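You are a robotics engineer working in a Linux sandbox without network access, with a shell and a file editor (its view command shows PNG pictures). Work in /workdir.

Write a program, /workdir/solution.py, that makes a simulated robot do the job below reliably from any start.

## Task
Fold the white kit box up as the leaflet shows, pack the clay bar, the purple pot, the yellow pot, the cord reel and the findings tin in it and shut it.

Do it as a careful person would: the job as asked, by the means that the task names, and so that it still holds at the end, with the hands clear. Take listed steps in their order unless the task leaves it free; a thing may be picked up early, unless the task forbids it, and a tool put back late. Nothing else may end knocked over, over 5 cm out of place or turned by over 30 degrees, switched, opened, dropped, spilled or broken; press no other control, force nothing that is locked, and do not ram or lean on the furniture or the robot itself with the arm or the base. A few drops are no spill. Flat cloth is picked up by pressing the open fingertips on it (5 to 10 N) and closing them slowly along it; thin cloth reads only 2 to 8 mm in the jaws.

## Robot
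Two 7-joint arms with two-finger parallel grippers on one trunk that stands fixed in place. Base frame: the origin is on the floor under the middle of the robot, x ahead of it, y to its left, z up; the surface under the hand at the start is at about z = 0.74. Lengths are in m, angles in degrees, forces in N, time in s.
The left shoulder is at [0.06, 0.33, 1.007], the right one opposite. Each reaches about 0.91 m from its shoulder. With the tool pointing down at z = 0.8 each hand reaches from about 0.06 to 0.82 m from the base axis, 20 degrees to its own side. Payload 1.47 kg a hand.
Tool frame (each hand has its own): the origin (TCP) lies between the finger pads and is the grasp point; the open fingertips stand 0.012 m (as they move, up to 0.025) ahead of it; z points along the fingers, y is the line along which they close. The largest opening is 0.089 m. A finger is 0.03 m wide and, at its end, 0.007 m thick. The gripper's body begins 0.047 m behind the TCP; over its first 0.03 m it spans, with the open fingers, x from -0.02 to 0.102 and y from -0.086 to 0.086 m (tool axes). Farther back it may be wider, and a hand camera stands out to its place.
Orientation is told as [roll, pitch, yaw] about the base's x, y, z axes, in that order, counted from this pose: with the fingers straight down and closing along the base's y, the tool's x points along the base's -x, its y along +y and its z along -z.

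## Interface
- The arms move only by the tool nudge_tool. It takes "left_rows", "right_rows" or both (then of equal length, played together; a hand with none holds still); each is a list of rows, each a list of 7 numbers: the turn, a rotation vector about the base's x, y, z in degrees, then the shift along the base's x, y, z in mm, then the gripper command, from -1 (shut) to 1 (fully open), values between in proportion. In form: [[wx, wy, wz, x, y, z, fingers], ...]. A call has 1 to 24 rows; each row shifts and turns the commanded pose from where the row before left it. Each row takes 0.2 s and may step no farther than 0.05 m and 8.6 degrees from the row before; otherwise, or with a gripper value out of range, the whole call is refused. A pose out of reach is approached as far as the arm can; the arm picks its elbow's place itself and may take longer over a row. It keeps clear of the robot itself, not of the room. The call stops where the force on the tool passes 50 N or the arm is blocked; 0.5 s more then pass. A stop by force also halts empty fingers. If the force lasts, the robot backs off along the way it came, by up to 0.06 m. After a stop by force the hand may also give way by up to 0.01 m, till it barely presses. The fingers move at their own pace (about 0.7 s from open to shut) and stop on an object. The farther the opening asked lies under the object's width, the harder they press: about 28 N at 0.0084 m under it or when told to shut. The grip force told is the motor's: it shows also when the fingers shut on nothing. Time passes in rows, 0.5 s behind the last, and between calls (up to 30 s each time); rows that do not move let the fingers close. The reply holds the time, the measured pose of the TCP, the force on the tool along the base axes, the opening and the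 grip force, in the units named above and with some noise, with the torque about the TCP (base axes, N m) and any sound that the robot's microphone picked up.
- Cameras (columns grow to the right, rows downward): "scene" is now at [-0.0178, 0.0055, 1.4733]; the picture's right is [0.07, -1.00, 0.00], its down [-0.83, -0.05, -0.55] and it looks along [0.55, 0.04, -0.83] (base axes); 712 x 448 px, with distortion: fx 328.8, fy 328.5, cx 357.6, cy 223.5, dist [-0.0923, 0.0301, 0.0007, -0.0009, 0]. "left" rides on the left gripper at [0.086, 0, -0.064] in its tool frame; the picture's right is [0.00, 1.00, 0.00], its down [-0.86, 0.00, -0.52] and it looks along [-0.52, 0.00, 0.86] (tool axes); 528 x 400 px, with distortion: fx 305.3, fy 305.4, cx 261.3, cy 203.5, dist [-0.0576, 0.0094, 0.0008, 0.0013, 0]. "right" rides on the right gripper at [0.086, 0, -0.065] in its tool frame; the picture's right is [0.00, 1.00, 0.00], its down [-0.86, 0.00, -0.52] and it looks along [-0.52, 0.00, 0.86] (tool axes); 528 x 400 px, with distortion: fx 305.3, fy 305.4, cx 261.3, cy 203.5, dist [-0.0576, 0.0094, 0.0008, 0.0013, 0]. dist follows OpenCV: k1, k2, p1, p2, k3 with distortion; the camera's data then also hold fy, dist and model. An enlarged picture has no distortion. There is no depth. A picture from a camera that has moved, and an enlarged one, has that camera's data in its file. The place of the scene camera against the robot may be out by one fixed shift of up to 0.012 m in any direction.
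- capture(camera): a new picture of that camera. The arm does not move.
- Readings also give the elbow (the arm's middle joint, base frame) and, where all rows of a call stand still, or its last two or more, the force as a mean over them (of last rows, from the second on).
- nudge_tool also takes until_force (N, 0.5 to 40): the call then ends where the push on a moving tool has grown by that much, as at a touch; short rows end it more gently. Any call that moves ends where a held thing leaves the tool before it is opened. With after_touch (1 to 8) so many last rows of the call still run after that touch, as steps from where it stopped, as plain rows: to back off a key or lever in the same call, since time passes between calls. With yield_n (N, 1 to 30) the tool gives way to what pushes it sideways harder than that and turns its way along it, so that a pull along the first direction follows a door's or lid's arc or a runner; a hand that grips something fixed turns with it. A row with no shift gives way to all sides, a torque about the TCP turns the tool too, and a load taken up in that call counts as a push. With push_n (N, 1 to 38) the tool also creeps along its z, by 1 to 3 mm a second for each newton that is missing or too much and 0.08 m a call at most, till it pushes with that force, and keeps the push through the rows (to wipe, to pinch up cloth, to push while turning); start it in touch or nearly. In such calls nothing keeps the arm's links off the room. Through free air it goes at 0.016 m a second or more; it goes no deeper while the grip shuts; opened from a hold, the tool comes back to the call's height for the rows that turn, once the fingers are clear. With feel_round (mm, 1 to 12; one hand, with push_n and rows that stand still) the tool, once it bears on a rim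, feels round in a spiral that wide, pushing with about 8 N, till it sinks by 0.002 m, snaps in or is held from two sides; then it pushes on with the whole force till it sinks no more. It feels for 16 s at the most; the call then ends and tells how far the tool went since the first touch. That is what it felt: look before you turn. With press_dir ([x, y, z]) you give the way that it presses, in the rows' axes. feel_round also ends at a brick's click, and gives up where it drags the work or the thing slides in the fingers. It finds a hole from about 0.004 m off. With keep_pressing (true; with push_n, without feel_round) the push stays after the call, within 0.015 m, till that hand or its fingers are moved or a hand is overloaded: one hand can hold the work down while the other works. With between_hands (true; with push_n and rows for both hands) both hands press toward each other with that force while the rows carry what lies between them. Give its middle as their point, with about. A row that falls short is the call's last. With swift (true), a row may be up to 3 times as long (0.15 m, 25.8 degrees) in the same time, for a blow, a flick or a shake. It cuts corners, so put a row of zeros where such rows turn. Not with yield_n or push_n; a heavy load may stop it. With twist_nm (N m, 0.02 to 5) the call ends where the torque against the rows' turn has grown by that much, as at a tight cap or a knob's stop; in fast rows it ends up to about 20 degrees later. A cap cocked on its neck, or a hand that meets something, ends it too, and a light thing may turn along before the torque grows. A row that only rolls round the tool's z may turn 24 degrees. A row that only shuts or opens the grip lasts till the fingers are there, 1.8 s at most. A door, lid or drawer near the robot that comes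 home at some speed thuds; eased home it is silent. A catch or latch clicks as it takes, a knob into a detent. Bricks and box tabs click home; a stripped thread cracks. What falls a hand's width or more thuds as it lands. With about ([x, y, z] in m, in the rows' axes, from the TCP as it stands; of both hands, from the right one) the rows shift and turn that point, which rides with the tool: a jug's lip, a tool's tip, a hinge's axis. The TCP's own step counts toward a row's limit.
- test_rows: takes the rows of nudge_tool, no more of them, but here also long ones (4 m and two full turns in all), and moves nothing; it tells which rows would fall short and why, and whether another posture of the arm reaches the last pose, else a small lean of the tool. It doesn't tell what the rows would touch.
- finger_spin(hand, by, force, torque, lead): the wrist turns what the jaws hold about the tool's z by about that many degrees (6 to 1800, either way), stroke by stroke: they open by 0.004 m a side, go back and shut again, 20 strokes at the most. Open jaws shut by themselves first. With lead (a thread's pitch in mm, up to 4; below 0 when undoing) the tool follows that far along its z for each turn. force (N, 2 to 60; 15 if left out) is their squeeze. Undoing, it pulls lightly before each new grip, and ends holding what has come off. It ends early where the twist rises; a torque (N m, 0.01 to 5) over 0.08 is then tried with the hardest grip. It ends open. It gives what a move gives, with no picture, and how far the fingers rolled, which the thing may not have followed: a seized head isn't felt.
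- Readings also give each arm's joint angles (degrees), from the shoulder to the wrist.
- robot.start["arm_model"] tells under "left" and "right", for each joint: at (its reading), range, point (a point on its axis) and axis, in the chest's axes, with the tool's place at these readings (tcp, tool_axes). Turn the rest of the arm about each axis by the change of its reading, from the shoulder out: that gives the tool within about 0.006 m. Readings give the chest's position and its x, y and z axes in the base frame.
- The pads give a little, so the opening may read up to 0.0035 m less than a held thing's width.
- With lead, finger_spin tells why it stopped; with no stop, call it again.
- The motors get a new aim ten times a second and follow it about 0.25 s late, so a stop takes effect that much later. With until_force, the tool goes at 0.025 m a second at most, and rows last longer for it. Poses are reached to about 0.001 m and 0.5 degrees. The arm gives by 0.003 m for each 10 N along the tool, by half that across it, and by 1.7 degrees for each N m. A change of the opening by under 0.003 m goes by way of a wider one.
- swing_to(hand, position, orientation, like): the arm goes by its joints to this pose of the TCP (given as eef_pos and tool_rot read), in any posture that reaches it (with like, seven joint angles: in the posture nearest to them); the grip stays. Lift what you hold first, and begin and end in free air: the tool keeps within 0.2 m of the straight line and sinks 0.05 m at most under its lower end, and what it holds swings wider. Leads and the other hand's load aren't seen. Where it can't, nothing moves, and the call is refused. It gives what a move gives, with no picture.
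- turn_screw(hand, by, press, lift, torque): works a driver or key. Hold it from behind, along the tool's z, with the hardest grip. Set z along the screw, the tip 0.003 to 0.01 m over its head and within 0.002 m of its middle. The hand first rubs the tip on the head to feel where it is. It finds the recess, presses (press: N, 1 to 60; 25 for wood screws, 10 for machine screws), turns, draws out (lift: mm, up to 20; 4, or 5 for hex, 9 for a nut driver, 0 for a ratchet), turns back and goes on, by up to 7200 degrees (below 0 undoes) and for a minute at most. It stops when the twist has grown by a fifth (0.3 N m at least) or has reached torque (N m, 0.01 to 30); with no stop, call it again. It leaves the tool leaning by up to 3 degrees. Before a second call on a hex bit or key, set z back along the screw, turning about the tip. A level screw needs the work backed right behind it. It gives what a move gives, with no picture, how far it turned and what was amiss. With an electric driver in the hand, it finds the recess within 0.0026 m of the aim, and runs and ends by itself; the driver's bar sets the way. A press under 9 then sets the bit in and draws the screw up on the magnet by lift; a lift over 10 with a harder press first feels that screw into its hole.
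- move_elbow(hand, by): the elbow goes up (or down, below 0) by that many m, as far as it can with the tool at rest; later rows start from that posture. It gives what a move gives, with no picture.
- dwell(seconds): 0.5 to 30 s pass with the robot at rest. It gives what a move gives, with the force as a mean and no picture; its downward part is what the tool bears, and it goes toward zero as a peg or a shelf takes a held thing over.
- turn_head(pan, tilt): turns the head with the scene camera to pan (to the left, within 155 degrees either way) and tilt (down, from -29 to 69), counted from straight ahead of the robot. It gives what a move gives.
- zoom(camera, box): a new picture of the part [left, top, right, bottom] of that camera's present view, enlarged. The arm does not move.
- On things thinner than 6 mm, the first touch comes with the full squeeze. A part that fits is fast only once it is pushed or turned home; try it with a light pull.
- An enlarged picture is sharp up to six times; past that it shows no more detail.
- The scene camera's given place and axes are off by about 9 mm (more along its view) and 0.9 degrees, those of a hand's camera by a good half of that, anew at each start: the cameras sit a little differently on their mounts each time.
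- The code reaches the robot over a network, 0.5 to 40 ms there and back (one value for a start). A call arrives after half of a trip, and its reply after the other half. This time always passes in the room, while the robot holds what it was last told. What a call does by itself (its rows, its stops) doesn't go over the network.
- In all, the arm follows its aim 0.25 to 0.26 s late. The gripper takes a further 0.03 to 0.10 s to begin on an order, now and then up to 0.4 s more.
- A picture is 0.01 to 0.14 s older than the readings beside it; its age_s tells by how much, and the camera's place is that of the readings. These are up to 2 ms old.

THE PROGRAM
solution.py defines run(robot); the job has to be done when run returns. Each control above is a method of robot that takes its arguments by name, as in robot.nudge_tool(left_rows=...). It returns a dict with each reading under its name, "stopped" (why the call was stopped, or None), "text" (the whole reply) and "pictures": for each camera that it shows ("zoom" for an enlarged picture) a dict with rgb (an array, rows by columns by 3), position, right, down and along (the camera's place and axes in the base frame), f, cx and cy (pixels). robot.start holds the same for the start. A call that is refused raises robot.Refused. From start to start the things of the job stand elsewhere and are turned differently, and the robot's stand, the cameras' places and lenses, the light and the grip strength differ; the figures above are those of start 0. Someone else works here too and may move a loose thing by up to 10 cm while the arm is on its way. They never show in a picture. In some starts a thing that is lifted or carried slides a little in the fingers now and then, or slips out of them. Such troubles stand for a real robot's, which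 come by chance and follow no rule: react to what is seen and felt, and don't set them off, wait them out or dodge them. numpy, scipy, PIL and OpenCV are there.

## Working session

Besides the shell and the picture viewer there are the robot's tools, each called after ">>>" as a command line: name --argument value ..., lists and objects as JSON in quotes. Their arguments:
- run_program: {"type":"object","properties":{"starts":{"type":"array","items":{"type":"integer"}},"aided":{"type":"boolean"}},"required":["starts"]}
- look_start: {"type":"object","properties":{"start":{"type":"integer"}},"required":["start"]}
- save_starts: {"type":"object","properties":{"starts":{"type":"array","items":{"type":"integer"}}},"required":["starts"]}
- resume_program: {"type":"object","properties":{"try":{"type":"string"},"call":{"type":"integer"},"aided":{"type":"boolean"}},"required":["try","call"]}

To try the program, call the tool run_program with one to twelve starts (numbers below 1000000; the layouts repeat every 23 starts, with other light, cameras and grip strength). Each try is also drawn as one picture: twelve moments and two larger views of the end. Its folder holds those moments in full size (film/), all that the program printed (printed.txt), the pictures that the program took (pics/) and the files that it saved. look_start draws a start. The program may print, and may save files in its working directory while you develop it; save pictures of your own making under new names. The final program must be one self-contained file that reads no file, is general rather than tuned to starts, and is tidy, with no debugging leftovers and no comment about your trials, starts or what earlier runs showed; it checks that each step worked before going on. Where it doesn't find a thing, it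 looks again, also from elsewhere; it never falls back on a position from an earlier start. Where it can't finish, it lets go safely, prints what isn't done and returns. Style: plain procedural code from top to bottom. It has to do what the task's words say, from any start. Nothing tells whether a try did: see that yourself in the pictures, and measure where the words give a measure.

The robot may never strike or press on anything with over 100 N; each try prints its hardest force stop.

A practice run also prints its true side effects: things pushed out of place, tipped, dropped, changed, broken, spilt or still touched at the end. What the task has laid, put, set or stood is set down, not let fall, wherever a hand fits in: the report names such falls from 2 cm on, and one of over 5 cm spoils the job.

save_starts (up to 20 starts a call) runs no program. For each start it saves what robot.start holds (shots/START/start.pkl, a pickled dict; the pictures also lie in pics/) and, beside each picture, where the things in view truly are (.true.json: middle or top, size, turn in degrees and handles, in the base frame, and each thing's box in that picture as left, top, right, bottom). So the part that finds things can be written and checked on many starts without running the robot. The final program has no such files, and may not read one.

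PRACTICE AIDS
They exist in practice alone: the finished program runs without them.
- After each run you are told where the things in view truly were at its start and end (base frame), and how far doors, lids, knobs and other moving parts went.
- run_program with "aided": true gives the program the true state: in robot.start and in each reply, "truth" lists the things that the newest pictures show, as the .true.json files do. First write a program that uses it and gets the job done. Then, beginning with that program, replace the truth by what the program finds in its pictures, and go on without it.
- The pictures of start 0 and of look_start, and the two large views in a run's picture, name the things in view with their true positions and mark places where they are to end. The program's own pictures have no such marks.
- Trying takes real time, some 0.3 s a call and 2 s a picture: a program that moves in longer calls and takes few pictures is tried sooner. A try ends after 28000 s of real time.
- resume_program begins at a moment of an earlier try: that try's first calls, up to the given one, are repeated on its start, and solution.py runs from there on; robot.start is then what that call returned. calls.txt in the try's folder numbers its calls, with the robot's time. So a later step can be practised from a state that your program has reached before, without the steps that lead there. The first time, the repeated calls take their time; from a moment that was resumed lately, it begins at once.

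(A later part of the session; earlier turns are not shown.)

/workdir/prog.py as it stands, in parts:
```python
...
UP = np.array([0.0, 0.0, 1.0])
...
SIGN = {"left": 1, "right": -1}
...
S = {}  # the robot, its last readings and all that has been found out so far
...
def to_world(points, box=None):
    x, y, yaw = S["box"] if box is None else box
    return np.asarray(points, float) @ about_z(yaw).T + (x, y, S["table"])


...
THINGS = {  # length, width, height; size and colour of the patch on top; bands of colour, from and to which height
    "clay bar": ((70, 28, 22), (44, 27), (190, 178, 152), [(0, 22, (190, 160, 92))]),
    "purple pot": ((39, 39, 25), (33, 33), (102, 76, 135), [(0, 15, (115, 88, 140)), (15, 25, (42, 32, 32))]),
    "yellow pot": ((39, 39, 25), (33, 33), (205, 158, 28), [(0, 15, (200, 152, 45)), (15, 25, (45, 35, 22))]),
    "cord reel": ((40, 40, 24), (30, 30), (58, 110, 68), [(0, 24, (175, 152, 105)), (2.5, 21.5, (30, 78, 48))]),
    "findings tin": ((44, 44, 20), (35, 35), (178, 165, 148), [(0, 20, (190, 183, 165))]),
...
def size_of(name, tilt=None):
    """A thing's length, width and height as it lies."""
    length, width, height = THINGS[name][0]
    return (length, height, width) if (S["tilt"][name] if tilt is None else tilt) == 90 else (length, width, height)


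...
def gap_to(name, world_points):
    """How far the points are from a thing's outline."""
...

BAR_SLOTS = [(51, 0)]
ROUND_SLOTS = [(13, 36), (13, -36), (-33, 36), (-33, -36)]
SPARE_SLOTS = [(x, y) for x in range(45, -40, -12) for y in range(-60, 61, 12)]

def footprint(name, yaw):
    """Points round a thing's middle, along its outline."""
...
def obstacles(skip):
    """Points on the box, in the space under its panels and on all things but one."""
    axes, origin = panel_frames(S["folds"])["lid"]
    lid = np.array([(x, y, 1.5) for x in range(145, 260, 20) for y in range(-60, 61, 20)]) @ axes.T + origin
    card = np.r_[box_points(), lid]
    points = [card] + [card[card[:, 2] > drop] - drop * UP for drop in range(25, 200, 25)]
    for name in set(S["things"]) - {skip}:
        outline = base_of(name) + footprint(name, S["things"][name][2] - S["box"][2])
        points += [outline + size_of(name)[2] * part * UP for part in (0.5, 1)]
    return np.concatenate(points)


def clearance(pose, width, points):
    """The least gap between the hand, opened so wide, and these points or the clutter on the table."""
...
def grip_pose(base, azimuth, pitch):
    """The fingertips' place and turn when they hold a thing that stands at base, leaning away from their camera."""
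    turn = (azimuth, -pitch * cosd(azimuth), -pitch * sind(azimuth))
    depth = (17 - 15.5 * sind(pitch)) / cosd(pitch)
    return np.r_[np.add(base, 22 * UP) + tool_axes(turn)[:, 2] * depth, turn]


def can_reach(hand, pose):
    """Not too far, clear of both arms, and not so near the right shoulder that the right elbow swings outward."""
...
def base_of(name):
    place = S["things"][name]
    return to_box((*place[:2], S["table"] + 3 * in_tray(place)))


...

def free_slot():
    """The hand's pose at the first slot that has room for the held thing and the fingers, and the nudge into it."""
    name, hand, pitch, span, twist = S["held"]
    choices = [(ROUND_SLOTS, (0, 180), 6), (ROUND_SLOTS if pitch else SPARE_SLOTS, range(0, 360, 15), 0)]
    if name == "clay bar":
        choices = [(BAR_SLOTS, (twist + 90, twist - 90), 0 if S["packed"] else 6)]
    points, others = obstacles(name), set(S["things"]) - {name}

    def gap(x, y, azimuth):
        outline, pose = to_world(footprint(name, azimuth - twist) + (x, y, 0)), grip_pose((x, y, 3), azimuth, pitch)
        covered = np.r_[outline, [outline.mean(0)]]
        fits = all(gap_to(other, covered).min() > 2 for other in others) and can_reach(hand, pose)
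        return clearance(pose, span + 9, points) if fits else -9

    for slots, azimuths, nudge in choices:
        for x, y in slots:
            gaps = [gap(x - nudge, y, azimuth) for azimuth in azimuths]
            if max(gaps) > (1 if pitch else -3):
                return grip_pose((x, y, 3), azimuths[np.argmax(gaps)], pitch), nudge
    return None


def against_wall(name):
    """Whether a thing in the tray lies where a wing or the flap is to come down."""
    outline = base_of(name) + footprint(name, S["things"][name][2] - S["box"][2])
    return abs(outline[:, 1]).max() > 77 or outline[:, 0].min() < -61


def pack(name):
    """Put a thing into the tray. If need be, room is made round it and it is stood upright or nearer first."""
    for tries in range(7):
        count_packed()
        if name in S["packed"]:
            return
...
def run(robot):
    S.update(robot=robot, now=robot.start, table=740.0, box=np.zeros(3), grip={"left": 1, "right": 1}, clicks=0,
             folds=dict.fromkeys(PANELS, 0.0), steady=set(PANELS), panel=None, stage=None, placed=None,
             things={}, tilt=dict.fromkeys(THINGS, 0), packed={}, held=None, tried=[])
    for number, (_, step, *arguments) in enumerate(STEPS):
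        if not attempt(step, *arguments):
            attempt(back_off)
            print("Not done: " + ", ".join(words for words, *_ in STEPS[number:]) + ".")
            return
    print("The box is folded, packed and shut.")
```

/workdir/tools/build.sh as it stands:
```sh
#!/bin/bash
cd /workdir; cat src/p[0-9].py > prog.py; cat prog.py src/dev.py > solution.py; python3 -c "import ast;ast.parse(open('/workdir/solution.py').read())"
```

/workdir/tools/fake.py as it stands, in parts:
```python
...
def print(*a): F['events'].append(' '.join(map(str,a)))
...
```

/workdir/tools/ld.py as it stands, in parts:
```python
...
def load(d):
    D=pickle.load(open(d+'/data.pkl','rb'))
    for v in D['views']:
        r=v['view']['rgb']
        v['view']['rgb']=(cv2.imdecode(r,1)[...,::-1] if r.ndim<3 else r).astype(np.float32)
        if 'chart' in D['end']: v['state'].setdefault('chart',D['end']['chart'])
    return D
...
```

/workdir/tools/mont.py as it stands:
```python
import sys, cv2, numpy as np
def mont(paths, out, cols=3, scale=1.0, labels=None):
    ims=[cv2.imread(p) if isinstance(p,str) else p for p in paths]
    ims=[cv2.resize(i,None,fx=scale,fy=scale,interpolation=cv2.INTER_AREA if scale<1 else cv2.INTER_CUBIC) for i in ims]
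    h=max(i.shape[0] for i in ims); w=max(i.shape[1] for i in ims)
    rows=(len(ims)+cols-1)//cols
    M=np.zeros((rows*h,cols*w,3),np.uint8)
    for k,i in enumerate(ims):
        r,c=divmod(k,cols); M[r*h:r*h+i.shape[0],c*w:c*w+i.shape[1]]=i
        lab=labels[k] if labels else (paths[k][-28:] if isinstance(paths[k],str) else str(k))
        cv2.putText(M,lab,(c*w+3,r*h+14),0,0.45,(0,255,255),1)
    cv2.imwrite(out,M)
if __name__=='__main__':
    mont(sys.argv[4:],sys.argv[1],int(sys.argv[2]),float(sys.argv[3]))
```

View /workdir/tmp.png

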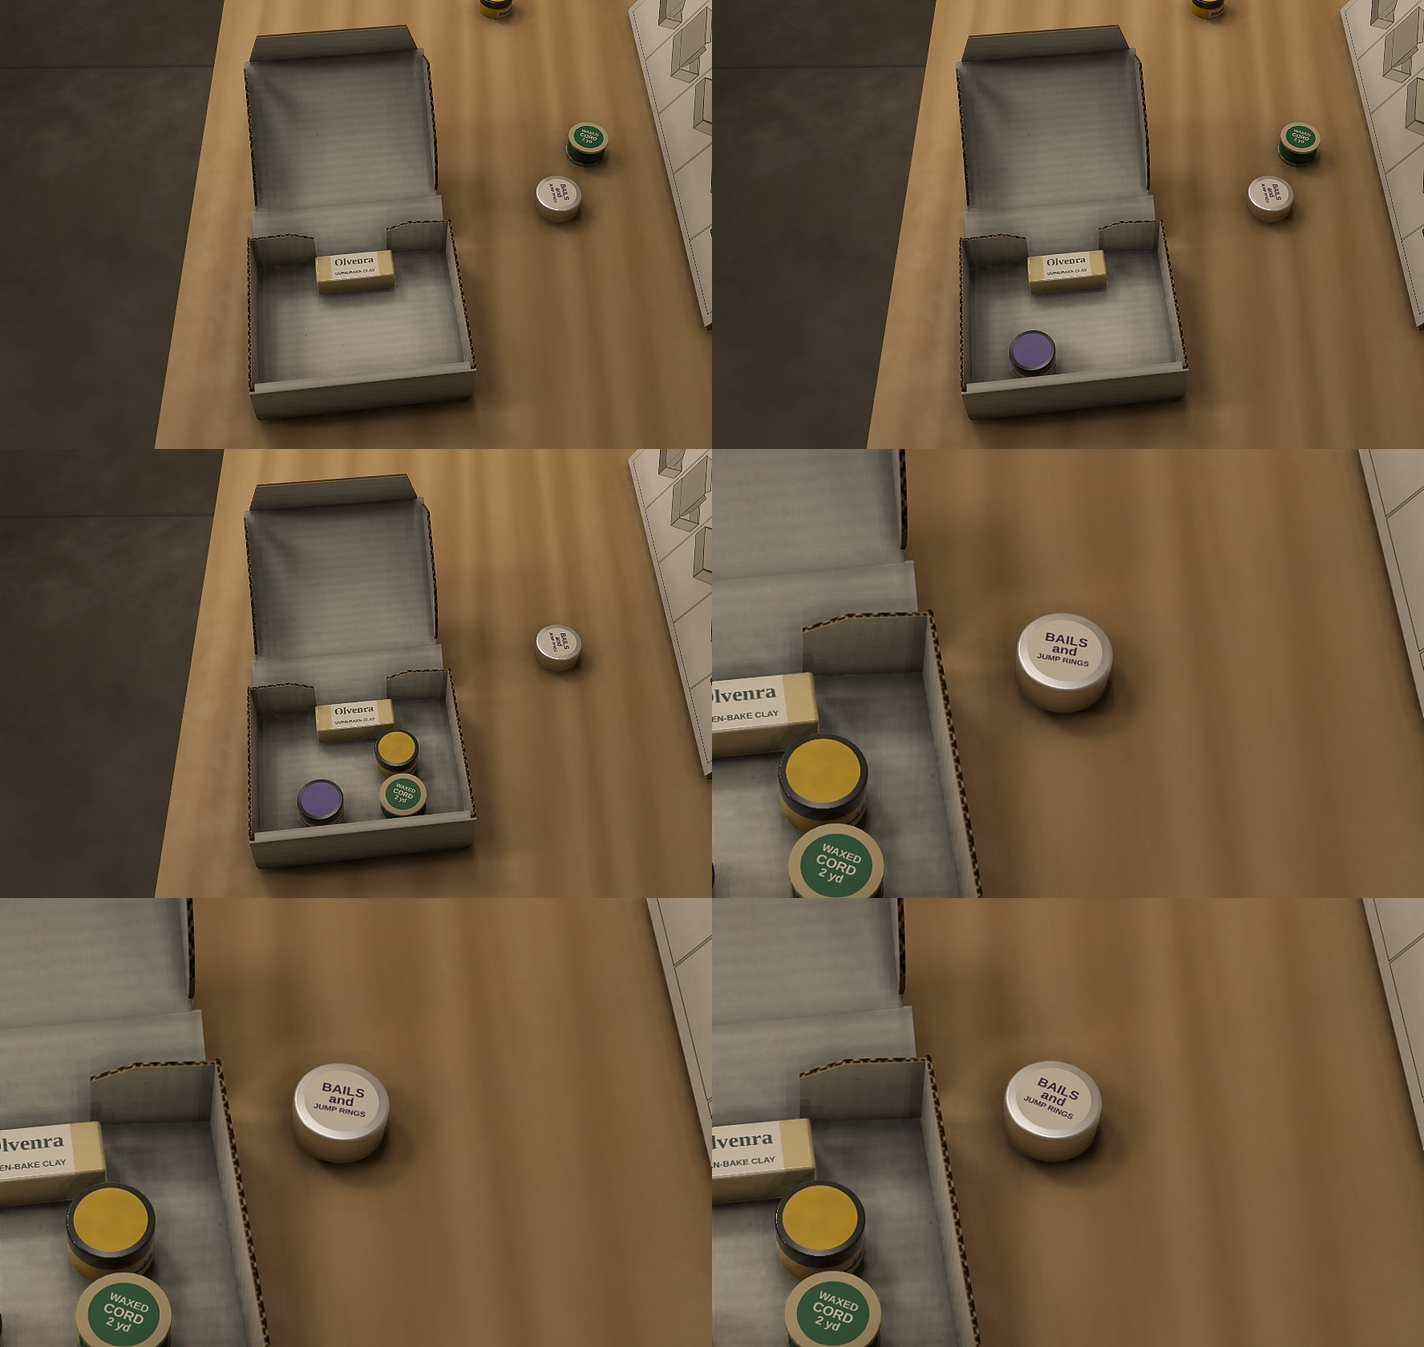

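```bash
cd /workdir; cat tools/ld.py; sed -n 60,100p tools/fake.py; cat tools/fuzz.py; cat > /tmp/t1.py <<'E'
exec(open('/workdir/tools/ld.py').read())
d=pickle.load(open('/workdir/runs/104_start94/data.pkl','rb'))
k=max(d['marks']); S.update(d['marks'][k]); print(S['folds'])
S['box']=np.array([407,45,5.]); S['folds'].update(back=34.6)
S['things']={n:np.r_[p] for n,p in {'clay bar':(458,49,96.),'purple pot':(372,76,0.),'yellow pot':(421,11,0.),'cord reel':(376,6,0.),'findings tin':(486,-95,0.)}.items()}
S['packed']={n:0 for n in list(THINGS)[:4]}
for dx in (0,-1,-2,1):
    S['things']['purple pot'][0]=372+dx
    S['held']=('findings tin','right',0,44,0)
    p,n=free_slot(); print(p,n,clearance(p,53,obstacles('findings tin')))
S['things']={'clay bar':S['things']['clay bar'],'purple pot':np.array([881,-239,0.])}
for pitch in (0,18,24,30,36,42,48,54):
    S['held']=('purple pot','right',pitch,39,0)
    print(pitch,free_slot(),[(round(clearance(grip_pose((x-6,y,3),0,pitch),48,obstacles('purple pot')),1),can_reach('right',grip_pose((x-6,y,3),0,pitch))) for x,y in ROUND_SLOTS])
E
python3 /tmp/t1.py
```

```text
import sys,pickle,json,time,glob,copy
sys.path.insert(0,'/workdir/tools')
from mont import mont
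exec(open('/workdir/prog.py').read())
np.set_printoptions(precision=1, suppress=True, linewidth=200)
TN = {'left side':'left side','right side':'right side','left front ear':'left front ear','right front ear':'right front ear','left back ear':'left back ear','right back ear':'right back ear','front wall':'front','wall top':'rim','inner wall':'inner','back wall':'back','lid':'lid','lid flap':'flap','left lid wing':'left wing','right lid wing':'right wing'}
def load(d):
    D=pickle.load(open(d+'/data.pkl','rb'))
    for v in D['views']:
        r=v['view']['rgb']
        v['view']['rgb']=(cv2.imdecode(r,1)[...,::-1] if r.ndim<3 else r).astype(np.float32)
        if 'chart' in D['end']: v['state'].setdefault('chart',D['end']['chart'])
    return D
def use(st): S.clear(); S['tilt']=dict.fromkeys(THINGS,0); S.update(copy.deepcopy(st))
def overlay(v,box=None,names=None,k=1.5,folds=None):
    box=S['box'] if box is None else box
    im=cv2.resize(v['rgb'].astype(np.uint8)[:,:,::-1],None,fx=k,fy=k,interpolation=cv2.INTER_CUBIC)
    m=card_edges(v,names or PANELS,box,folds or S['folds'])
    for p in project(v,to_world(m[:,0],box)): cv2.circle(im,tuple((((p+.5)*k-.5)*16).astype(int).tolist()),12,(0,0,255),-1,cv2.LINE_AA,4)
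    return im
def tbox(T):
    b=T['white kit box']; return np.array([b['centre'][0]*1000,b['centre'][1]*1000,wrapped(b['yaw']+90)])
        if in_tray(F['true'][n]): F['true'][n]=np.r_[to_world(to_box((*F['true'][n][:2],0)),goal)[:2],F['true'][n][2]+goal[2]-S['box'][2]]
    S['box']=goal.copy(); F['events'].append('slide')
_print=print
def print(*a): F['events'].append(' '.join(map(str,a)))
def setup(run,mark='pack clay bar'):
    use(STATES[run][mark]); S['robot']=Fake(); S['now']=S['robot'].reply(); S['grip']={'left':-1,'right':-1}; S['tried']=[]
    F.update(true=copy.deepcopy(S['things']),events=[],disturb=None)
def random_place(name,rng):
    card=to_world(box_points())
    for _ in range(200):
        p=F['true'][name]+np.r_[rng.uniform(40,100)*about_z(rng.uniform(0,360))[:2,0],rng.uniform(-40,40)]
        out=footprint(name,p[2])+(*p[:2],0)
        if charted('ledge',out).min()<5 or charted('room',out).min()<4: continue
        if np.linalg.norm(out[:,None,:2]-card[:,:2],axis=-1).min()<6 or inside(STAGES['lid']['outline'].tolist(),to_box(np.r_[p[:2],0])[None])[0] and abs(to_box(np.r_[p[:2],0])[1])<90: continue
        if all(gap_to(o,out).min()>5 for o in S['things'] if o!=name): return p
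exec(open('/workdir/tools/fake.py').read())
def case(run,seed):
    rng=np.random.default_rng([seed,int(run.split('start')[1])]); setup(run); name=list(THINGS)[seed%5]
    p=random_place(name,rng)
    if p is None: return None
    F['disturb']=(name,p); was=F['true'][name][:2].round()
    ok=all(attempt(pack,n) for n in THINGS)
    return ok,f"{run} seed{seed} {name} {was}->{p[:2].round()} b{to_box(np.r_[p[:2],0])[:2].round()}"
if sys.argv[1]=='one':
    _print(case(sys.argv[2],int(sys.argv[3])),*F['events'],sep='\n')
else:
    for seed in range(int(sys.argv[1]),int(sys.argv[2])):
        for run in STATES:
            t=time.time()
            try: r=case(run,seed)
            except Exception as e: r=(False,f'{run} seed{seed} CRASH {e!r}')
            if r: _print('ok  ' if r[0] else 'FAIL',r[1],'picks',sum(e.startswith('pick') for e in F['events']),'draws',sum(e.startswith('draw') for e in F['events']),'slides',F['events'].count('slide'),round(time.time()-t),[e[17:] for e in F['events'] if e.startswith('Trouble') and 'has moved' not in e][:2],flush=True)
{'floor': 0.0, 'front': 90, 'rim': 87, 'inner': 93, 'back': np.float64(32.0), 'lid': 0.0, 'flap': np.float64(70.5), 'left side': 89, 'left front ear': np.float64(86.0), 'left back ear': np.float64(87.5), 'left wing': np.float64(95.0), 'right side': 89, 'right front ear': np.float64(86.0), 'right back ear': np.float64(85.5), 'right wing': np.float64(91.5)}
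[ 33.  60.   8. 105.  -0.   0.] 0 -2.497706160895305
[ 33.  60.   8. 105.  -0.   0.] 0 -2.497706160895305
[ 33.  60.   8. 105.  -0.   0.] 0 -2.497706160895305
[ 33.  60.   8. 105.  -0.   0.] 0 -2.497706160895305
0 (array([13., 36.,  8.,  0.,  0.,  0.]), 6) [(np.float64(7.9), np.True_), (np.float64(7.9), np.True_), (np.float64(7.9), np.True_), (np.float64(7.9), np.True_)]
18 (array([ 17. ,  36. ,  12.8,   0. , -18. ,  -0. ]), 6) [(np.float64(7.9), np.True_), (np.float64(7.9), np.True_), (np.float64(5.7), np.True_), (np.float64(5.7), np.True_)]
24 (array([ 17.8,  36. ,  14.3,   0. , -24. ,  -0. ]), 6) [(np.float64(5.9), np.True_), (np.float64(5.9), np.True_), (np.float64(2.0), np.True_), (np.float64(2.0), np.True_)]
30 (array([ 18.3,  36. ,  15.8,   0. , -30. ,  -0. ]), 6) [(np.float64(3.5), np.True_), (np.float64(3.5), np.True_), (np.float64(-1.8), np.True_), (np.float64(-1.8), np.True_)]
36 (array([  8.9,  40.1,  17.1, 135. ,  25.5, -25.5]), 0) [(np.float64(-0.2), np.True_), (np.float64(-0.2), np.True_), (np.float64(-5.9), np.True_), (np.float64(-5.9), False)]
42 (array([  8.8,  40.2,  18.4, 135. ,  29.7, -29.7]), 0) [(np.float64(-1.1), np.True_), (np.float64(-1.1), np.True_), (np.float64(-9.1), np.True_), (np.float64(-9.1), False)]
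48 (array([-38.3,  39. ,  19.5, 150. ,  41.6, -24. ]), 0) [(np.float64(-6.0), np.True_), (np.float64(-6.0), False), (np.float64(-9.5), np.True_), (np.float64(-9.5), False)]
54 (array([-37.3,  40.3,  20.5, 135. ,  38.2, -38.2]), 0) [(np.float64(-8.9), np.True_), (np.float64(-8.9), False), (np.float64(-8.8), np.True_), (np.float64(-8.8), False)]
```

```bash
cd /workdir; python3 - <<'E'
s=open('src/p7.py').read()
a=s.index('def free_slot():'); b=s.index('def against_wall')
s=s[:a]+'''def free_slot():
    """The hand's pose at the first roomy slot for the held thing, or else the least tight one, and the nudge there."""
    name, hand, pitch, span, twist = S["held"]
    choices = [(*slot, (0, 180), nudge) for slot in ROUND_SLOTS for nudge in (6, 0)]
    choices += [(*slot, range(0, 360, 15), 0) for slot in (ROUND_SLOTS if pitch else SPARE_SLOTS)]
    if name == "clay bar":
        choices = [(*BAR_SLOT, (twist + 90, twist - 90), 0 if S["packed"] else 6)]
    points, others = obstacles(name), set(S["things"]) - {name}

    def gap(x, y, azimuth):
        covered = to_world(np.r_[footprint(name, azimuth - twist), [[0, 0, 0]]] + (x, y, 0))
        room = min((gap_to(other, covered).min() for other in others), default=np.inf)
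        if room < 1.5:
            return -np.inf
        pose = grip_pose((x, y, 3), azimuth, pitch)
        return min(room, clearance(pose, span + 9, points)) if can_reach(hand, pose) else -np.inf

    most, best = 1 if pitch else -3, None
    for x, y, azimuths, nudge in choices:
        failures = sum(np.hypot(x - old_x, y - old_y) < 5 for old_x, old_y in S["aimed at"][name])
        gaps = [gap(x - nudge, y, azimuth) - 1.5 * failures for azimuth in azimuths]
        if max(gaps) > most:
            most, best = max(gaps), (x, y, azimuths[np.argmax(gaps)], nudge)
            if pitch or most > 3.5:
                break
    if best is None:
        return None
    x, y, azimuth, nudge = best
    S["aimed at"][name].append((x, y))
    return grip_pose((x, y, 3), azimuth, pitch), nudge


'''+s[b:]
s=s.replace('BAR_SLOTS = [(51, 0)]','BAR_SLOT = (51, 0)').replace('for x in range(45, -40, -12) for y in range(-60, 61, 12)]','for x in range(44, -39, -3) for y in range(-56, 57, 4)]')
open('src/p7.py','w').write(s)
s=open('src/p9.py').read()
s=s.replace('held=None, tried=[])','held=None, tried=[],\n             aims={name: [] for name in THINGS})')
open('src/p9.py','w').write(s)
E
sed -i 's/S\["aimed at"\]/S["aims"]/' src/p7.py; cat src/p[0-9].py > prog.py; awk 'length>120' prog.py
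cat > /tmp/t1.py <<'E'
exec(open('/workdir/tools/ld.py').read())
d=pickle.load(open('/workdir/runs/104_start94/data.pkl','rb'))
k=max(d['marks']); S.update(d['marks'][k])
S['box']=np.array([407,45,5.]); S['folds'].update(back=34.6)
T={n:np.r_[p] for n,p in {'clay bar':(458,49,96.),'purple pot':(372,76,0.),'yellow pot':(421,11,0.),'cord reel':(376,6,0.),'findings tin':(486,-95,0.)}.items()}
def show(name):
    t=time.time(); r=free_slot()
    if r is None: print(name,None); return
    p,n=r; x,y=S['aims'][name][-1]
    cov=to_world(footprint(name,p[3]-S['held'][4])+(x-n,y,0))
    print(name,S['held'][2],(x,y),p[3],'nudge',n,'hand',round(clearance(p-(n,0,0,0,0,0),S['held'][3]+9,obstacles(name)),1),'room',[round(gap_to(o,cov).min(),1).item() for o in S['things'] if o!=name],round(time.time()-t,1),'s')
    return x,y
S['things']=dict(T); S['packed']={n:0 for n in list(THINGS)[:4]}; S['aims']={n:[] for n in THINGS}
for i in range(5):
    S['held']=('findings tin','right',0,44,0); show('findings tin')
for hand,pit in (('right',(0,0,0,0,0)),('right',(12,36,30,0,0)),('right',(0,42,36,0,0)),('right',(0,48,30,0,0)),('right',(0,48,48,0,0)),('left',(36,48,48,0,0)),('left',(24,42,0,36,0))):
    print('--',hand,pit); S['things']={}; S['packed']={}; S['aims']={n:[] for n in THINGS}
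    for n,p in zip(THINGS,pit):
        S['things'][n]=np.array([700,-200,0.]); S['held']=(n,hand,p,THINGS[n][0][1],0)
        r=show(n)
        if r is None: S['held']=(n,hand,0,THINGS[n][0][1],0); r=show(n)
        S['things'][n]=np.r_[to_world((*r,0))[:2],95]; S['packed'][n]=0
E
python3 /tmp/t1.py
```

```text
findings tin 0 (11, 28) 0.0 nudge 0 hand 4.2 room [3.7, 2.5, 21.6, 36.5] 4.7 s
findings tin 0 (13, 36) 0.0 nudge 0 hand 5.4 room [2.3, 3.8, 29.6, 44.3] 4.5 s
findings tin 0 (11, 28) 0.0 nudge 0 hand 4.2 room [3.7, 2.5, 21.6, 36.5] 4.5 s
findings tin 0 (13, 36) 0.0 nudge 0 hand 5.4 room [2.3, 3.8, 29.6, 44.3] 5.2 s
findings tin 0 (23, 56) 285.0 nudge 0 hand 0.2 room [3.6, 18.2, 50.5, 66.5] 4.4 s
-- right (0, 0, 0, 0, 0)
clay bar 0 (51, 0) 90.0 nudge 6 hand 8.9 room [] 0.0 s
purple pot 0 (13, 36) 0.0 nudge 6 hand 7.9 room [10.9] 0.0 s
yellow pot 0 (13, -36) 0.0 nudge 6 hand 7.9 room [10.9, 33.4] 0.0 s
cord reel 0 (-33, 36) 0.0 nudge 6 hand 7.4 room [56.0, 12.5, 49.3] 0.0 s
findings tin 0 (-33, -36) 0.0 nudge 6 hand 5.4 room [54.0, 47.3, 10.5, 30.4] 0.0 s
-- right (12, 36, 30, 0, 0)
clay bar 12 (51, 0) -90.0 nudge 6 hand 8.9 room [] 0.0 s
purple pot 36 (13, 36) 135.0 nudge 0 hand 4.0 room [4.6] 0.1 s
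yellow pot 30 (13, -36) 0.0 nudge 6 hand 3.5 room [10.9, 33.4] 0.0 s
cord reel 0 (-33, 36) 0.0 nudge 6 hand 7.4 room [56.0, 12.5, 49.3] 0.0 s
findings tin 0 (-33, -36) 0.0 nudge 6 hand 5.4 room [54.0, 47.3, 10.5, 30.4] 0.0 s
-- right (0, 42, 36, 0, 0)
clay bar 0 (51, 0) 90.0 nudge 6 hand 8.9 room [] 0.0 s
purple pot 42 (13, 36) 135.0 nudge 0 hand 3.1 room [4.6] 0.1 s
yellow pot None
yellow pot 0 (13, -36) 0.0 nudge 6 hand 7.9 room [10.9, 33.4] 0.0 s
cord reel 0 (-33, 36) 0.0 nudge 6 hand 7.4 room [56.0, 12.5, 49.3] 0.0 s
findings tin 0 (-33, -36) 0.0 nudge 6 hand 5.4 room [54.0, 47.3, 10.5, 30.4] 0.0 s
-- right (0, 48, 30, 0, 0)
clay bar 0 (51, 0) 90.0 nudge 6 hand 8.9 room [] 0.0 s
purple pot 48 (-33, 36) 150.0 nudge 0 hand 8.8 room [50.5] 0.1 s
yellow pot 30 (13, 36) 0.0 nudge 6 hand 3.5 room [10.9, 1.7] 0.0 s
cord reel 0 (13, -36) 0.0 nudge 6 hand 7.4 room [10.0, 43.0, 32.8] 0.0 s
findings tin 0 (-33, -36) 0.0 nudge 6 hand 5.4 room [54.0, 30.9, 47.3, 10.0] 0.0 s
-- right (0, 48, 48, 0, 0)
clay bar 0 (51, 0) 90.0 nudge 6 hand 8.9 room [] 0.0 s
purple pot 48 (-33, 36) 150.0 nudge 0 hand 8.8 room [50.5] 0.1 s
yellow pot None
yellow pot 0 (13, 36) 0.0 nudge 0 hand 7.9 room [4.9, 7.6] 0.0 s
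cord reel 0 (13, -36) 0.0 nudge 6 hand 7.4 room [10.0, 43.0, 32.8] 0.0 s
findings tin 0 (-33, -36) 0.0 nudge 6 hand 5.4 room [54.0, 30.9, 47.3, 10.0] 0.0 s
-- left (36, 48, 48, 0, 0)
clay bar 36 (51, 0) -90.0 nudge 6 hand 2.6 room [] 0.0 s
purple pot 48 (-33, -36) 210.0 nudge 0 hand 8.8 room [50.5] 0.2 s
yellow pot None
yellow pot 0 (13, 36) 0.0 nudge 6 hand 7.9 room [10.9, 43.4] 0.0 s
cord reel 0 (13, -36) 0.0 nudge 0 hand 7.4 room [4.1, 6.5, 32.5] 0.0 s
findings tin 0 (-33, 36) 0.0 nudge 6 hand 5.4 room [54.0, 30.9, 10.5, 46.8] 0.0 s
-- left (24, 42, 0, 36, 0)
clay bar 24 (51, 0) -90.0 nudge 6 hand 9.0 room [] 0.0 s
purple pot 42 (13, -36) 225.0 nudge 0 hand 3.1 room [4.6] 0.1 s
yellow pot 0 (13, 36) 0.0 nudge 6 hand 7.9 room [10.9, 33.4] 0.0 s
cord reel None
cord reel 0 (-33, 36) 0.0 nudge 6 hand 7.4 room [56.0, 49.3, 12.5] 0.0 s
findings tin 0 (-33, -36) 0.0 nudge 6 hand 5.4 room [54.0, 10.5, 47.3, 30.4] 0.0 s
```

```bash
cd /workdir; sed -i 's/            if pitch or most > 3.5:/            if most > 3:/' src/p7.py; tools/build.sh; python3 /tmp/t1.py | sed -n '24,36p'; cat tools/res.py
```

```text
findings tin 0 (-33, -36) 0.0 nudge 6 hand 5.4 room [54.0, 47.3, 10.5, 30.4] 0.0 s
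-- right (0, 48, 30, 0, 0)
clay bar 0 (51, 0) 90.0 nudge 6 hand 8.9 room [] 0.0 s
purple pot 48 (-33, 36) 150.0 nudge 0 hand 8.8 room [50.5] 0.1 s
yellow pot 30 (13, -36) 0.0 nudge 6 hand 3.5 room [10.9, 43.4] 0.0 s
cord reel 0 (13, 36) 0.0 nudge 0 hand 7.4 room [4.1, 6.5, 32.5] 0.0 s
findings tin 0 (-33, -36) 0.0 nudge 6 hand 5.4 room [54.0, 30.9, 10.5, 46.8] 0.0 s
-- right (0, 48, 48, 0, 0)
clay bar 0 (51, 0) 90.0 nudge 6 hand 8.9 room [] 0.0 s
purple pot 48 (-33, 36) 150.0 nudge 0 hand 8.8 room [50.5] 0.1 s
yellow pot None
yellow pot 0 (13, 36) 0.0 nudge 0 hand 7.9 room [4.9, 7.6] 0.0 s
cord reel 0 (13, -36) 0.0 nudge 6 hand 7.4 room [10.0, 43.0, 32.8] 0.0 s
# usage: res.py runs/NNN_startK call "code;code"  -> solution.py that resumes there
import sys,pickle,subprocess,textwrap
subprocess.run('/workdir/tools/build.sh')
D=pickle.load(open(sys.argv[1]+'/data.pkl','rb')); n=int(sys.argv[2])
st=D['marks'].get(n) or [v['state'] for v in D['views'] if v['n']<=n][-1]
if 'chart' in D['end']: st.setdefault('chart',D['end']['chart'])
print('marks',list(D['marks']))
open('/workdir/solution.py','a').write(f"\nRESUME={pickle.dumps(st)!r}\nRESUME_N={n}\ndef dev_run():\n"+textwrap.indent(sys.argv[3],'    ')+'\n')
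```

```bash
cd /workdir; python3 tools/res.py runs/104_start92 328 "S['aims']={n:[] for n in THINGS}
ROUND_SLOTS.reverse()
traced('free_slot', lambda r: r)
from_step('pack the clay bar')"
```

```text
marks [0, 4, 38, 49, 80, 96, 118, 145, 172, 197, 227, 244, 267, 289, 311, 328, 368, 405, 449, 487, 530]
```

>>> resume_program --try "104_start92" --call 328 --aided true

```text
start 92: the program ran to its end; ended at 902 s after 150 calls; force stops 0; side effects: none; picture: runs/106_start92/film.png
truly, at the start (base frame, m): white kit box middle [0.538, 0.068, 0.741], turned -96.0 degrees; clay bar middle [0.565, -0.179, 0.751], turned 156.0 degrees; white kit box inside top [0.539, 0.068, 0.743], turned -96.0 degrees; purple pot middle [0.65, -0.196, 0.752], turned 101.0 degrees; yellow pot middle [0.857, -0.227, 0.752], turned -34.0 degrees; cord reel middle [0.394, -0.128, 0.752], turned -37.0 degrees; findings tin middle [0.308, -0.121, 0.75], turned 87.0 degrees; leaflet middle [0.58, -0.363, 0.873], turned 180.0 degrees; white kit box front wall middle [0.437, 0.079, 0.741], turned to -0.0 degrees (shut 90.0, open 0.0); white kit box wall top middle [0.409, 0.082, 0.741], turned to -0.0 degrees (shut 90.0, open 0.0); white kit box inner wall middle [0.382, 0.085, 0.741], turned to 0.0 degrees (shut 90.0, open 0.0); white kit box left front ear middle [0.448, 0.192, 0.741], turned to -0.0 degrees (shut 90.0, open 0.0); white kit box left side middle [0.55, 0.181, 0.741], turned to 0.0 degrees (shut 90.0, open 0.0); white kit box right front ear middle [0.424, -0.034, 0.741], turned to -0.0 degrees (shut 90.0, open 0.0); white kit box right side middle [0.525, -0.045, 0.741], turned to 0.0 degrees (shut 90.0, open 0.0); white kit box back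 wall middle [0.638, 0.057, 0.741], turned to -0.0 degrees (shut 90.0, open 0.0)
truly, at the end (base frame, m): white kit box middle [0.416, 0.017, 0.741], turned -84.0 degrees; clay bar middle [0.465, 0.025, 0.754], turned 95.0 degrees; purple pot middle [0.382, -0.021, 0.755], turned 99.0 degrees; yellow pot middle [0.426, -0.017, 0.755], turned -38.0 degrees; cord reel middle [0.381, 0.049, 0.755], turned -123.0 degrees; findings tin middle [0.426, 0.046, 0.753], turned 52.0 degrees; leaflet middle [0.58, -0.363, 0.873], turned 180.0 degrees; white kit box left side middle [0.407, 0.106, 0.766], turned to 89.7 degrees (shut 90.0, open 0.0); white kit box left lid wing middle [0.413, 0.101, 0.768], turned to 93.8 degrees (shut 90.0, open 0.0); white kit box right side middle [0.425, -0.071, 0.766], turned to 89.7 degrees (shut 90.0, open 0.0); white kit box right lid wing middle [0.43, -0.066, 0.768], turned to 90.8 degrees (shut 90.0, open 0.0); white kit box left back ear middle [0.483, 0.086, 0.766], turned to 89.5 degrees (shut 90.0, open 0.0); white kit box left front ear middle [0.337, 0.069, 0.766], turned to 89.6 degrees (shut 90.0, open 0.0); white kit box right back ear middle [0.496, -0.037, 0.766], turned to 89.5 degrees (shut 90.0, open 0.0); white kit box lid middle [0.423, 0.018, 0.787], turned to 95.0 degrees (shut 90.0, open 0.0); white kit box right front ear middle [0.349, -0.05, 0.766], turned to 89.6 degrees (shut 90.0, open 0.0)
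truly, parts that move: white kit box front wall turns from 90 (shut) to 0 (open) degrees: -0 at the start, -0.1 to 90.7 on the way, 89.4 at the end; white kit box wall top turns from 90 (shut) to 0 (open) degrees: -0 at the start, -0 to 89.7 on the way, 87.5 at the end; white kit box inner wall turns from 90 (shut) to 0 (open) degrees: 0 at the start, 0 to 110.4 on the way, 91.6 at the end; white kit box left front ear turns from 90 (shut) to 0 (open) degrees: -0 at the start, -0 to 159.6 on the way, 89.6 at the end; white kit box left side turns from 90 (shut) to 0 (open) degrees: 0 at the start, 0 to 127.5 on the way, 89.7 at the end; white kit box right front ear turns from 90 (shut) to 0 (open) degrees: -0 at the start, -0 to 161.1 on the way, 89.6 at the end; white kit box right side turns from 90 (shut) to 0 (open) degrees: 0 at the start, 0 to 128.5 on the way, 89.7 at the end; white kit box back wall turns from 90 (shut) to 0 (open) degrees: -0 at the start, -0.1 to 90.5 on the way, 87.6 at the end
Trouble in pack: the findings tin did not come to stand
```

```bash
cd /workdir; cp prog.py solution.py; grep -n "free_slot\|set_down/shift\|PRINT\|FINAL" runs/106_start92/log.txt | cut -c1-200
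```

```text
35: free_slot (array([51., 0., 8., 270., -0., -0.]), 6)
37:343 [630] pack/set_down/shift: R[44. 0.4 7.7] f[-1.3 0.2 0.2] w28 <clay[455 26 754 0] b[44 3]> STOP touch
38:344 [631] pack/set_down/shift: R[49.6 0.9 7.5] f[0.1 0.2 0.5] w28 <clay[460 27 754 0] b[49 3]> 
39:345 [632] pack/set_down/shift: R[49.5 0.9 8.3] f[-0.2 -0.1 -0.2] w37 
40:346 [633] pack/set_down/shift: R[49.4 2.7 75. ] f[-1.2 0.3 -1. ] w37 
79: free_slot (array([-33., -36., 8., 0., 0., 0.]), 6)
82:363 [662] pack/set_down/shift: R[-40.5 -34.1 7.7] f[-0.5 -0.1 0.4] w38 <purple[375 -22 756 0] b[-42 -34]> STOP touch
83:364 [662] pack/set_down/shift: R[-34.8 -35.1 7.8] f[0.4 0.2 0.2] w38 <purple[381 -22 756 0] b[-36 -35]> 
84:365 [663] pack/set_down/shift: R[-34.9 -35.1 9. ] f[1.2 0.5 -0.2] w48 
85:366 [665] pack/set_down/shift: R[-33.4 -35.4 77.4] f[0.2 -0.5 -0.4] w48 
125: free_slot (array([18.3, -36. , 15.8, 0. , -30. , -0. ]), 6)
128:381 [692] pack/set_down/shift: R[11.3 -36.8 15.8] f[0.1 0.1 0.3] w38 <yellow[420 -19 756 0] b[3 -37]> STOP touch
129:382 [693] pack/set_down/shift: R[15.8 -35.5 15.8] f[0.4 0.1 -0.3] w38 <yellow[424 -17 756 0] b[8 -36]> 
130:383 [694] pack/set_down/shift: R[15.3 -35.5 16.7] f[-0.4 0.5 -0.5] w48 
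131:384 [695] pack/set_down/shift: R[18. -35.2 74.5] f[0.1 -0. -0.8] w48 
185: free_slot (array([-33., 36., 8., 0., 0., 0.]), 6)
187:403 [726] pack/set_down/shift: R[-39.5 34.4 6.9] f[-0.9 0.1 0.7] w40 <cord[370 46 755 0] b[-37 34]> STOP touch
188:404 [727] pack/set_down/shift: R[-33.2 34.7 7.4] f[0.7 -0.4 0. ] w40 <cord[376 47 755 0] b[-31 34]> 
189:405 [728] pack/set_down/shift: R[-33.2 34.8 8.7] f[0.3 -0.2 -0.7] w49 
190:406 [729] pack/set_down/shift: R[-33.5 34.6 77. ] f[0. -0.5 -0.7] w49 
253: free_slot (array([11., 8., 8., 285., 0., -0.]), 0)
255:425 [763] pack/set_down/shift: L[11. 6. 26.9] f[0.4 0.2 0.8] w43 <findings[422 25 773 1] b[11 6]> STOP touch
256:PRINT Trouble in pack: the findings tin did not come to stand
260:428 [773] stand_aside/set_down/shift: L[41.7 -147. 3.7] f[0. -0.6 0.7] w43 <findings[473 -123 750 0] b[42 -147]> STOP touch
261:429 [774] stand_aside/set_down/shift: L[41.6 -147. 4.6] f[-0.1 -0.7 0.3] w43 
262:430 [775] stand_aside/set_down/shift: L[41.6 -147. 6.2] f[-0.1 1.1 0.6] w53 
263:431 [776] stand_aside/set_down/shift: L[41.2 -147.2 75.8] f[-0.3 0.5 0.2] w53 
309: free_slot (array([11., 28., 8., 0., 0., 0.]), 0)
311:449 [813] pack/set_down/shift: R[12. 27. 8.] f[0.7 0. 0.7] w44 <findings[421 46 753 0] b[13 27]> STOP touch
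312:450 [814] pack/set_down/shift: R[12. 27. 8.9] f[-0.3 -0.8 0.1] w44 
313:451 [815] pack/set_down/shift: R[12. 27.1 10.4] f[0. 0.2 -0.1] w53 
314:452 [817] pack/set_down/shift: R[11.4 28.5 73.9] f[0.5 0.5 -0.3] w53 
392:FINAL LS90 LW94 LB90 RS90 RW91 LF90 RB90 WT88 IW92 FW89 BW88 FL85 LID95 RF90
```

```bash
cd /workdir; cmp prog.py solution.py && echo "solution is clean prog"; cat > /tmp/t2.py <<'E'
exec(open('/workdir/tools/ld.py').read())
d=pickle.load(open('/workdir/runs/106_start92/data.pkl','rb'))
st=[v['state'] for v in d['views'] if v['n']<=424][-1]; S.update(st); S['chart']=d['end']['chart']
print({n:base_of(n)[:2].round() for n in S['things']})
p=grip_pose((11,8,3),285,0); print('clearance at (11,8) az285:',round(clearance(p,53,obstacles('findings tin')),1))
for hand in SIGN:
    S['aims']={n:[] for n in THINGS}
    for i in range(4):
        S['held']=('findings tin',hand,0,44,0); t=time.time(); r=free_slot(); print(hand,r,r and round(clearance(r[0],53,obstacles('findings tin')),1),round(time.time()-t,1))
E
echo BEFORE; python3 /tmp/t2.py
python3 - <<'E'
s=open('/workdir/src/p7.py').read()
old='''        outline = base_of(name) + footprint(name, S["things"][name][2] - S["box"][2])
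        points += [outline + size_of(name)[2] * part * UP for part in (0.5, 1)]
'''
new='''        outline, top = footprint(name, S["things"][name][2] - S["box"][2]), size_of(name)[2] * UP
        points += [base_of(name) + outline + top / 2] + [base_of(name) + outline * part + top for part in (1, 0.6, 0.2)]
'''
assert s.count(old)==1
open('/workdir/src/p7.py','w').write(s.replace(old,new))
E
cat src/p[0-9].py > prog.py; awk 'length>120' prog.py; echo AFTER; python3 /tmp/t2.py; python3 /tmp/t1.py | sed -n '1,17p'; grep -n "obstacles(" prog.py
```

```text
solution is clean prog
BEFORE
{'clay bar': array([49.,  3.]), 'purple pot': array([-38., -35.]), 'yellow pot': array([  7., -35.]), 'cord reel': array([-32.,  35.]), 'findings tin': array([-123., -123.])}
clearance at (11,8) az285: -0.2
left (array([ 11.,   8.,   8., 285.,   0.,  -0.]), 0) -0.2 3.7
left (array([ 11.,   8.,   8., 285.,   0.,  -0.]), 0) -0.2 3.6
left (array([ 11.,  48.,   8., 285.,   0.,  -0.]), 0) -1.9 3.5
left (array([5., 8., 8., 0., 0., 0.]), 0) -2.4 3.6
right (array([ 11.,   8.,   8., 105.,  -0.,   0.]), 0) -0.2 3.4
right (array([ 11.,   8.,   8., 105.,  -0.,   0.]), 0) -0.2 3.8
right (array([ 11.,  48.,   8., 285.,   0.,  -0.]), 0) -1.9 3.6
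right (array([5., 8., 8., 0., 0., 0.]), 0) -2.4 4.4
AFTER
{'clay bar': array([49.,  3.]), 'purple pot': array([-38., -35.]), 'yellow pot': array([  7., -35.]), 'cord reel': array([-32.,  35.]), 'findings tin': array([-123., -123.])}
clearance at (11,8) az285: -5.9
left (array([ 11.,  44.,   8., 330.,   0.,  -0.]), 0) -2.4 4.0
left (array([  2.,   8.,   8., 315.,   0.,  -0.]), 0) -2.9 3.6
left None None 3.5
left None None 4.5
right (array([ 11.,  44.,   8., 150.,  -0.,   0.]), 0) -2.4 4.0
right (array([  2.,   8.,   8., 135.,  -0.,   0.]), 0) -2.9 3.6
right None None 3.6
right None None 3.4
findings tin 0 (11, 28) 0.0 nudge 0 hand 4.2 room [3.7, 2.5, 21.6, 36.5] 4.1 s
findings tin 0 (13, 36) 0.0 nudge 0 hand 5.4 room [2.3, 3.8, 29.6, 44.3] 3.9 s
findings tin 0 (11, 28) 0.0 nudge 0 hand 4.2 room [3.7, 2.5, 21.6, 36.5] 4.1 s
findings tin 0 (13, 36) 0.0 nudge 0 hand 5.4 room [2.3, 3.8, 29.6, 44.3] 4.0 s
findings tin 0 (23, 56) 285.0 nudge 0 hand 0.2 room [3.6, 18.2, 50.5, 66.5] 4.0 s
-- right (0, 0, 0, 0, 0)
clay bar 0 (51, 0) 90.0 nudge 6 hand 8.9 room [] 0.0 s
purple pot 0 (13, 36) 0.0 nudge 6 hand 7.9 room [10.9] 0.0 s
yellow pot 0 (13, -36) 0.0 nudge 6 hand 7.9 room [10.9, 33.4] 0.0 s
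cord reel 0 (-33, 36) 0.0 nudge 6 hand 7.4 room [56.0, 12.5, 49.3] 0.0 s
findings tin 0 (-33, -36) 0.0 nudge 6 hand 5.4 room [54.0, 47.3, 10.5, 30.4] 0.0 s
-- right (12, 36, 30, 0, 0)
clay bar 12 (51, 0) -90.0 nudge 6 hand 8.9 room [] 0.0 s
purple pot 36 (13, 36) 135.0 nudge 0 hand 4.0 room [4.6] 0.1 s
yellow pot 30 (13, -36) 0.0 nudge 6 hand 3.5 room [10.9, 33.4] 0.0 s
cord reel 0 (-33, 36) 0.0 nudge 6 hand 7.4 room [56.0, 12.5, 49.3] 0.0 s
findings tin 0 (-33, -36) 0.0 nudge 6 hand 5.4 room [54.0, 47.3, 10.5, 30.4] 0.0 s
1349:def obstacles(skip):
1386:    points, parts = obstacles(name), np.linspace(0, 1, 13)[:, None]
1451:    points, ways = obstacles(name), []
1530:    busy = np.r_[to_world(obstacles(name))[::3, :2], swept(stage, box[None])[0],
1543:    points, poses = obstacles(name), []
1572:    top, points = base_of(name) + (size_of(name)[2] + 5) * UP, obstacles(name)
1642:    points, others = obstacles(name), set(S["things"]) - {name}
```

```bash
cd /workdir; sed -i 's/        if room < 1.5:/        if room < 0:/' src/p7.py; tools/build.sh; cp prog.py solution.py; cp prog.py prog_107.py; rm -rf src_bak_107; cp -r src src_bak_107; awk 'length>120' solution.py; python3 /tmp/t2.py | tail -8; grep -c "pickle\|truth" solution.py
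```

```text
left (array([11., 40.,  8.,  0.,  0.,  0.]), 0) 1.4 10.4
left (array([ 11.,  28.,   8., 330.,   0.,  -0.]), 0) 2.2 10.2
left (array([44., -8.,  8., 75.,  0.,  0.]), 0) 0.6 10.9
left (array([44.,  0.,  8., 75.,  0.,  0.]), 0) 3.0 11.7
right (array([11., 40.,  8.,  0.,  0.,  0.]), 0) 1.4 13.5
right (array([ 11.,  28.,   8., 330.,   0.,  -0.]), 0) 2.2 14.1
right (array([44., -8.,  8., 75.,  0.,  0.]), 0) 0.6 12.3
right (array([44.,  0.,  8., 75.,  0.,  0.]), 0) 3.0 11.8
0
```

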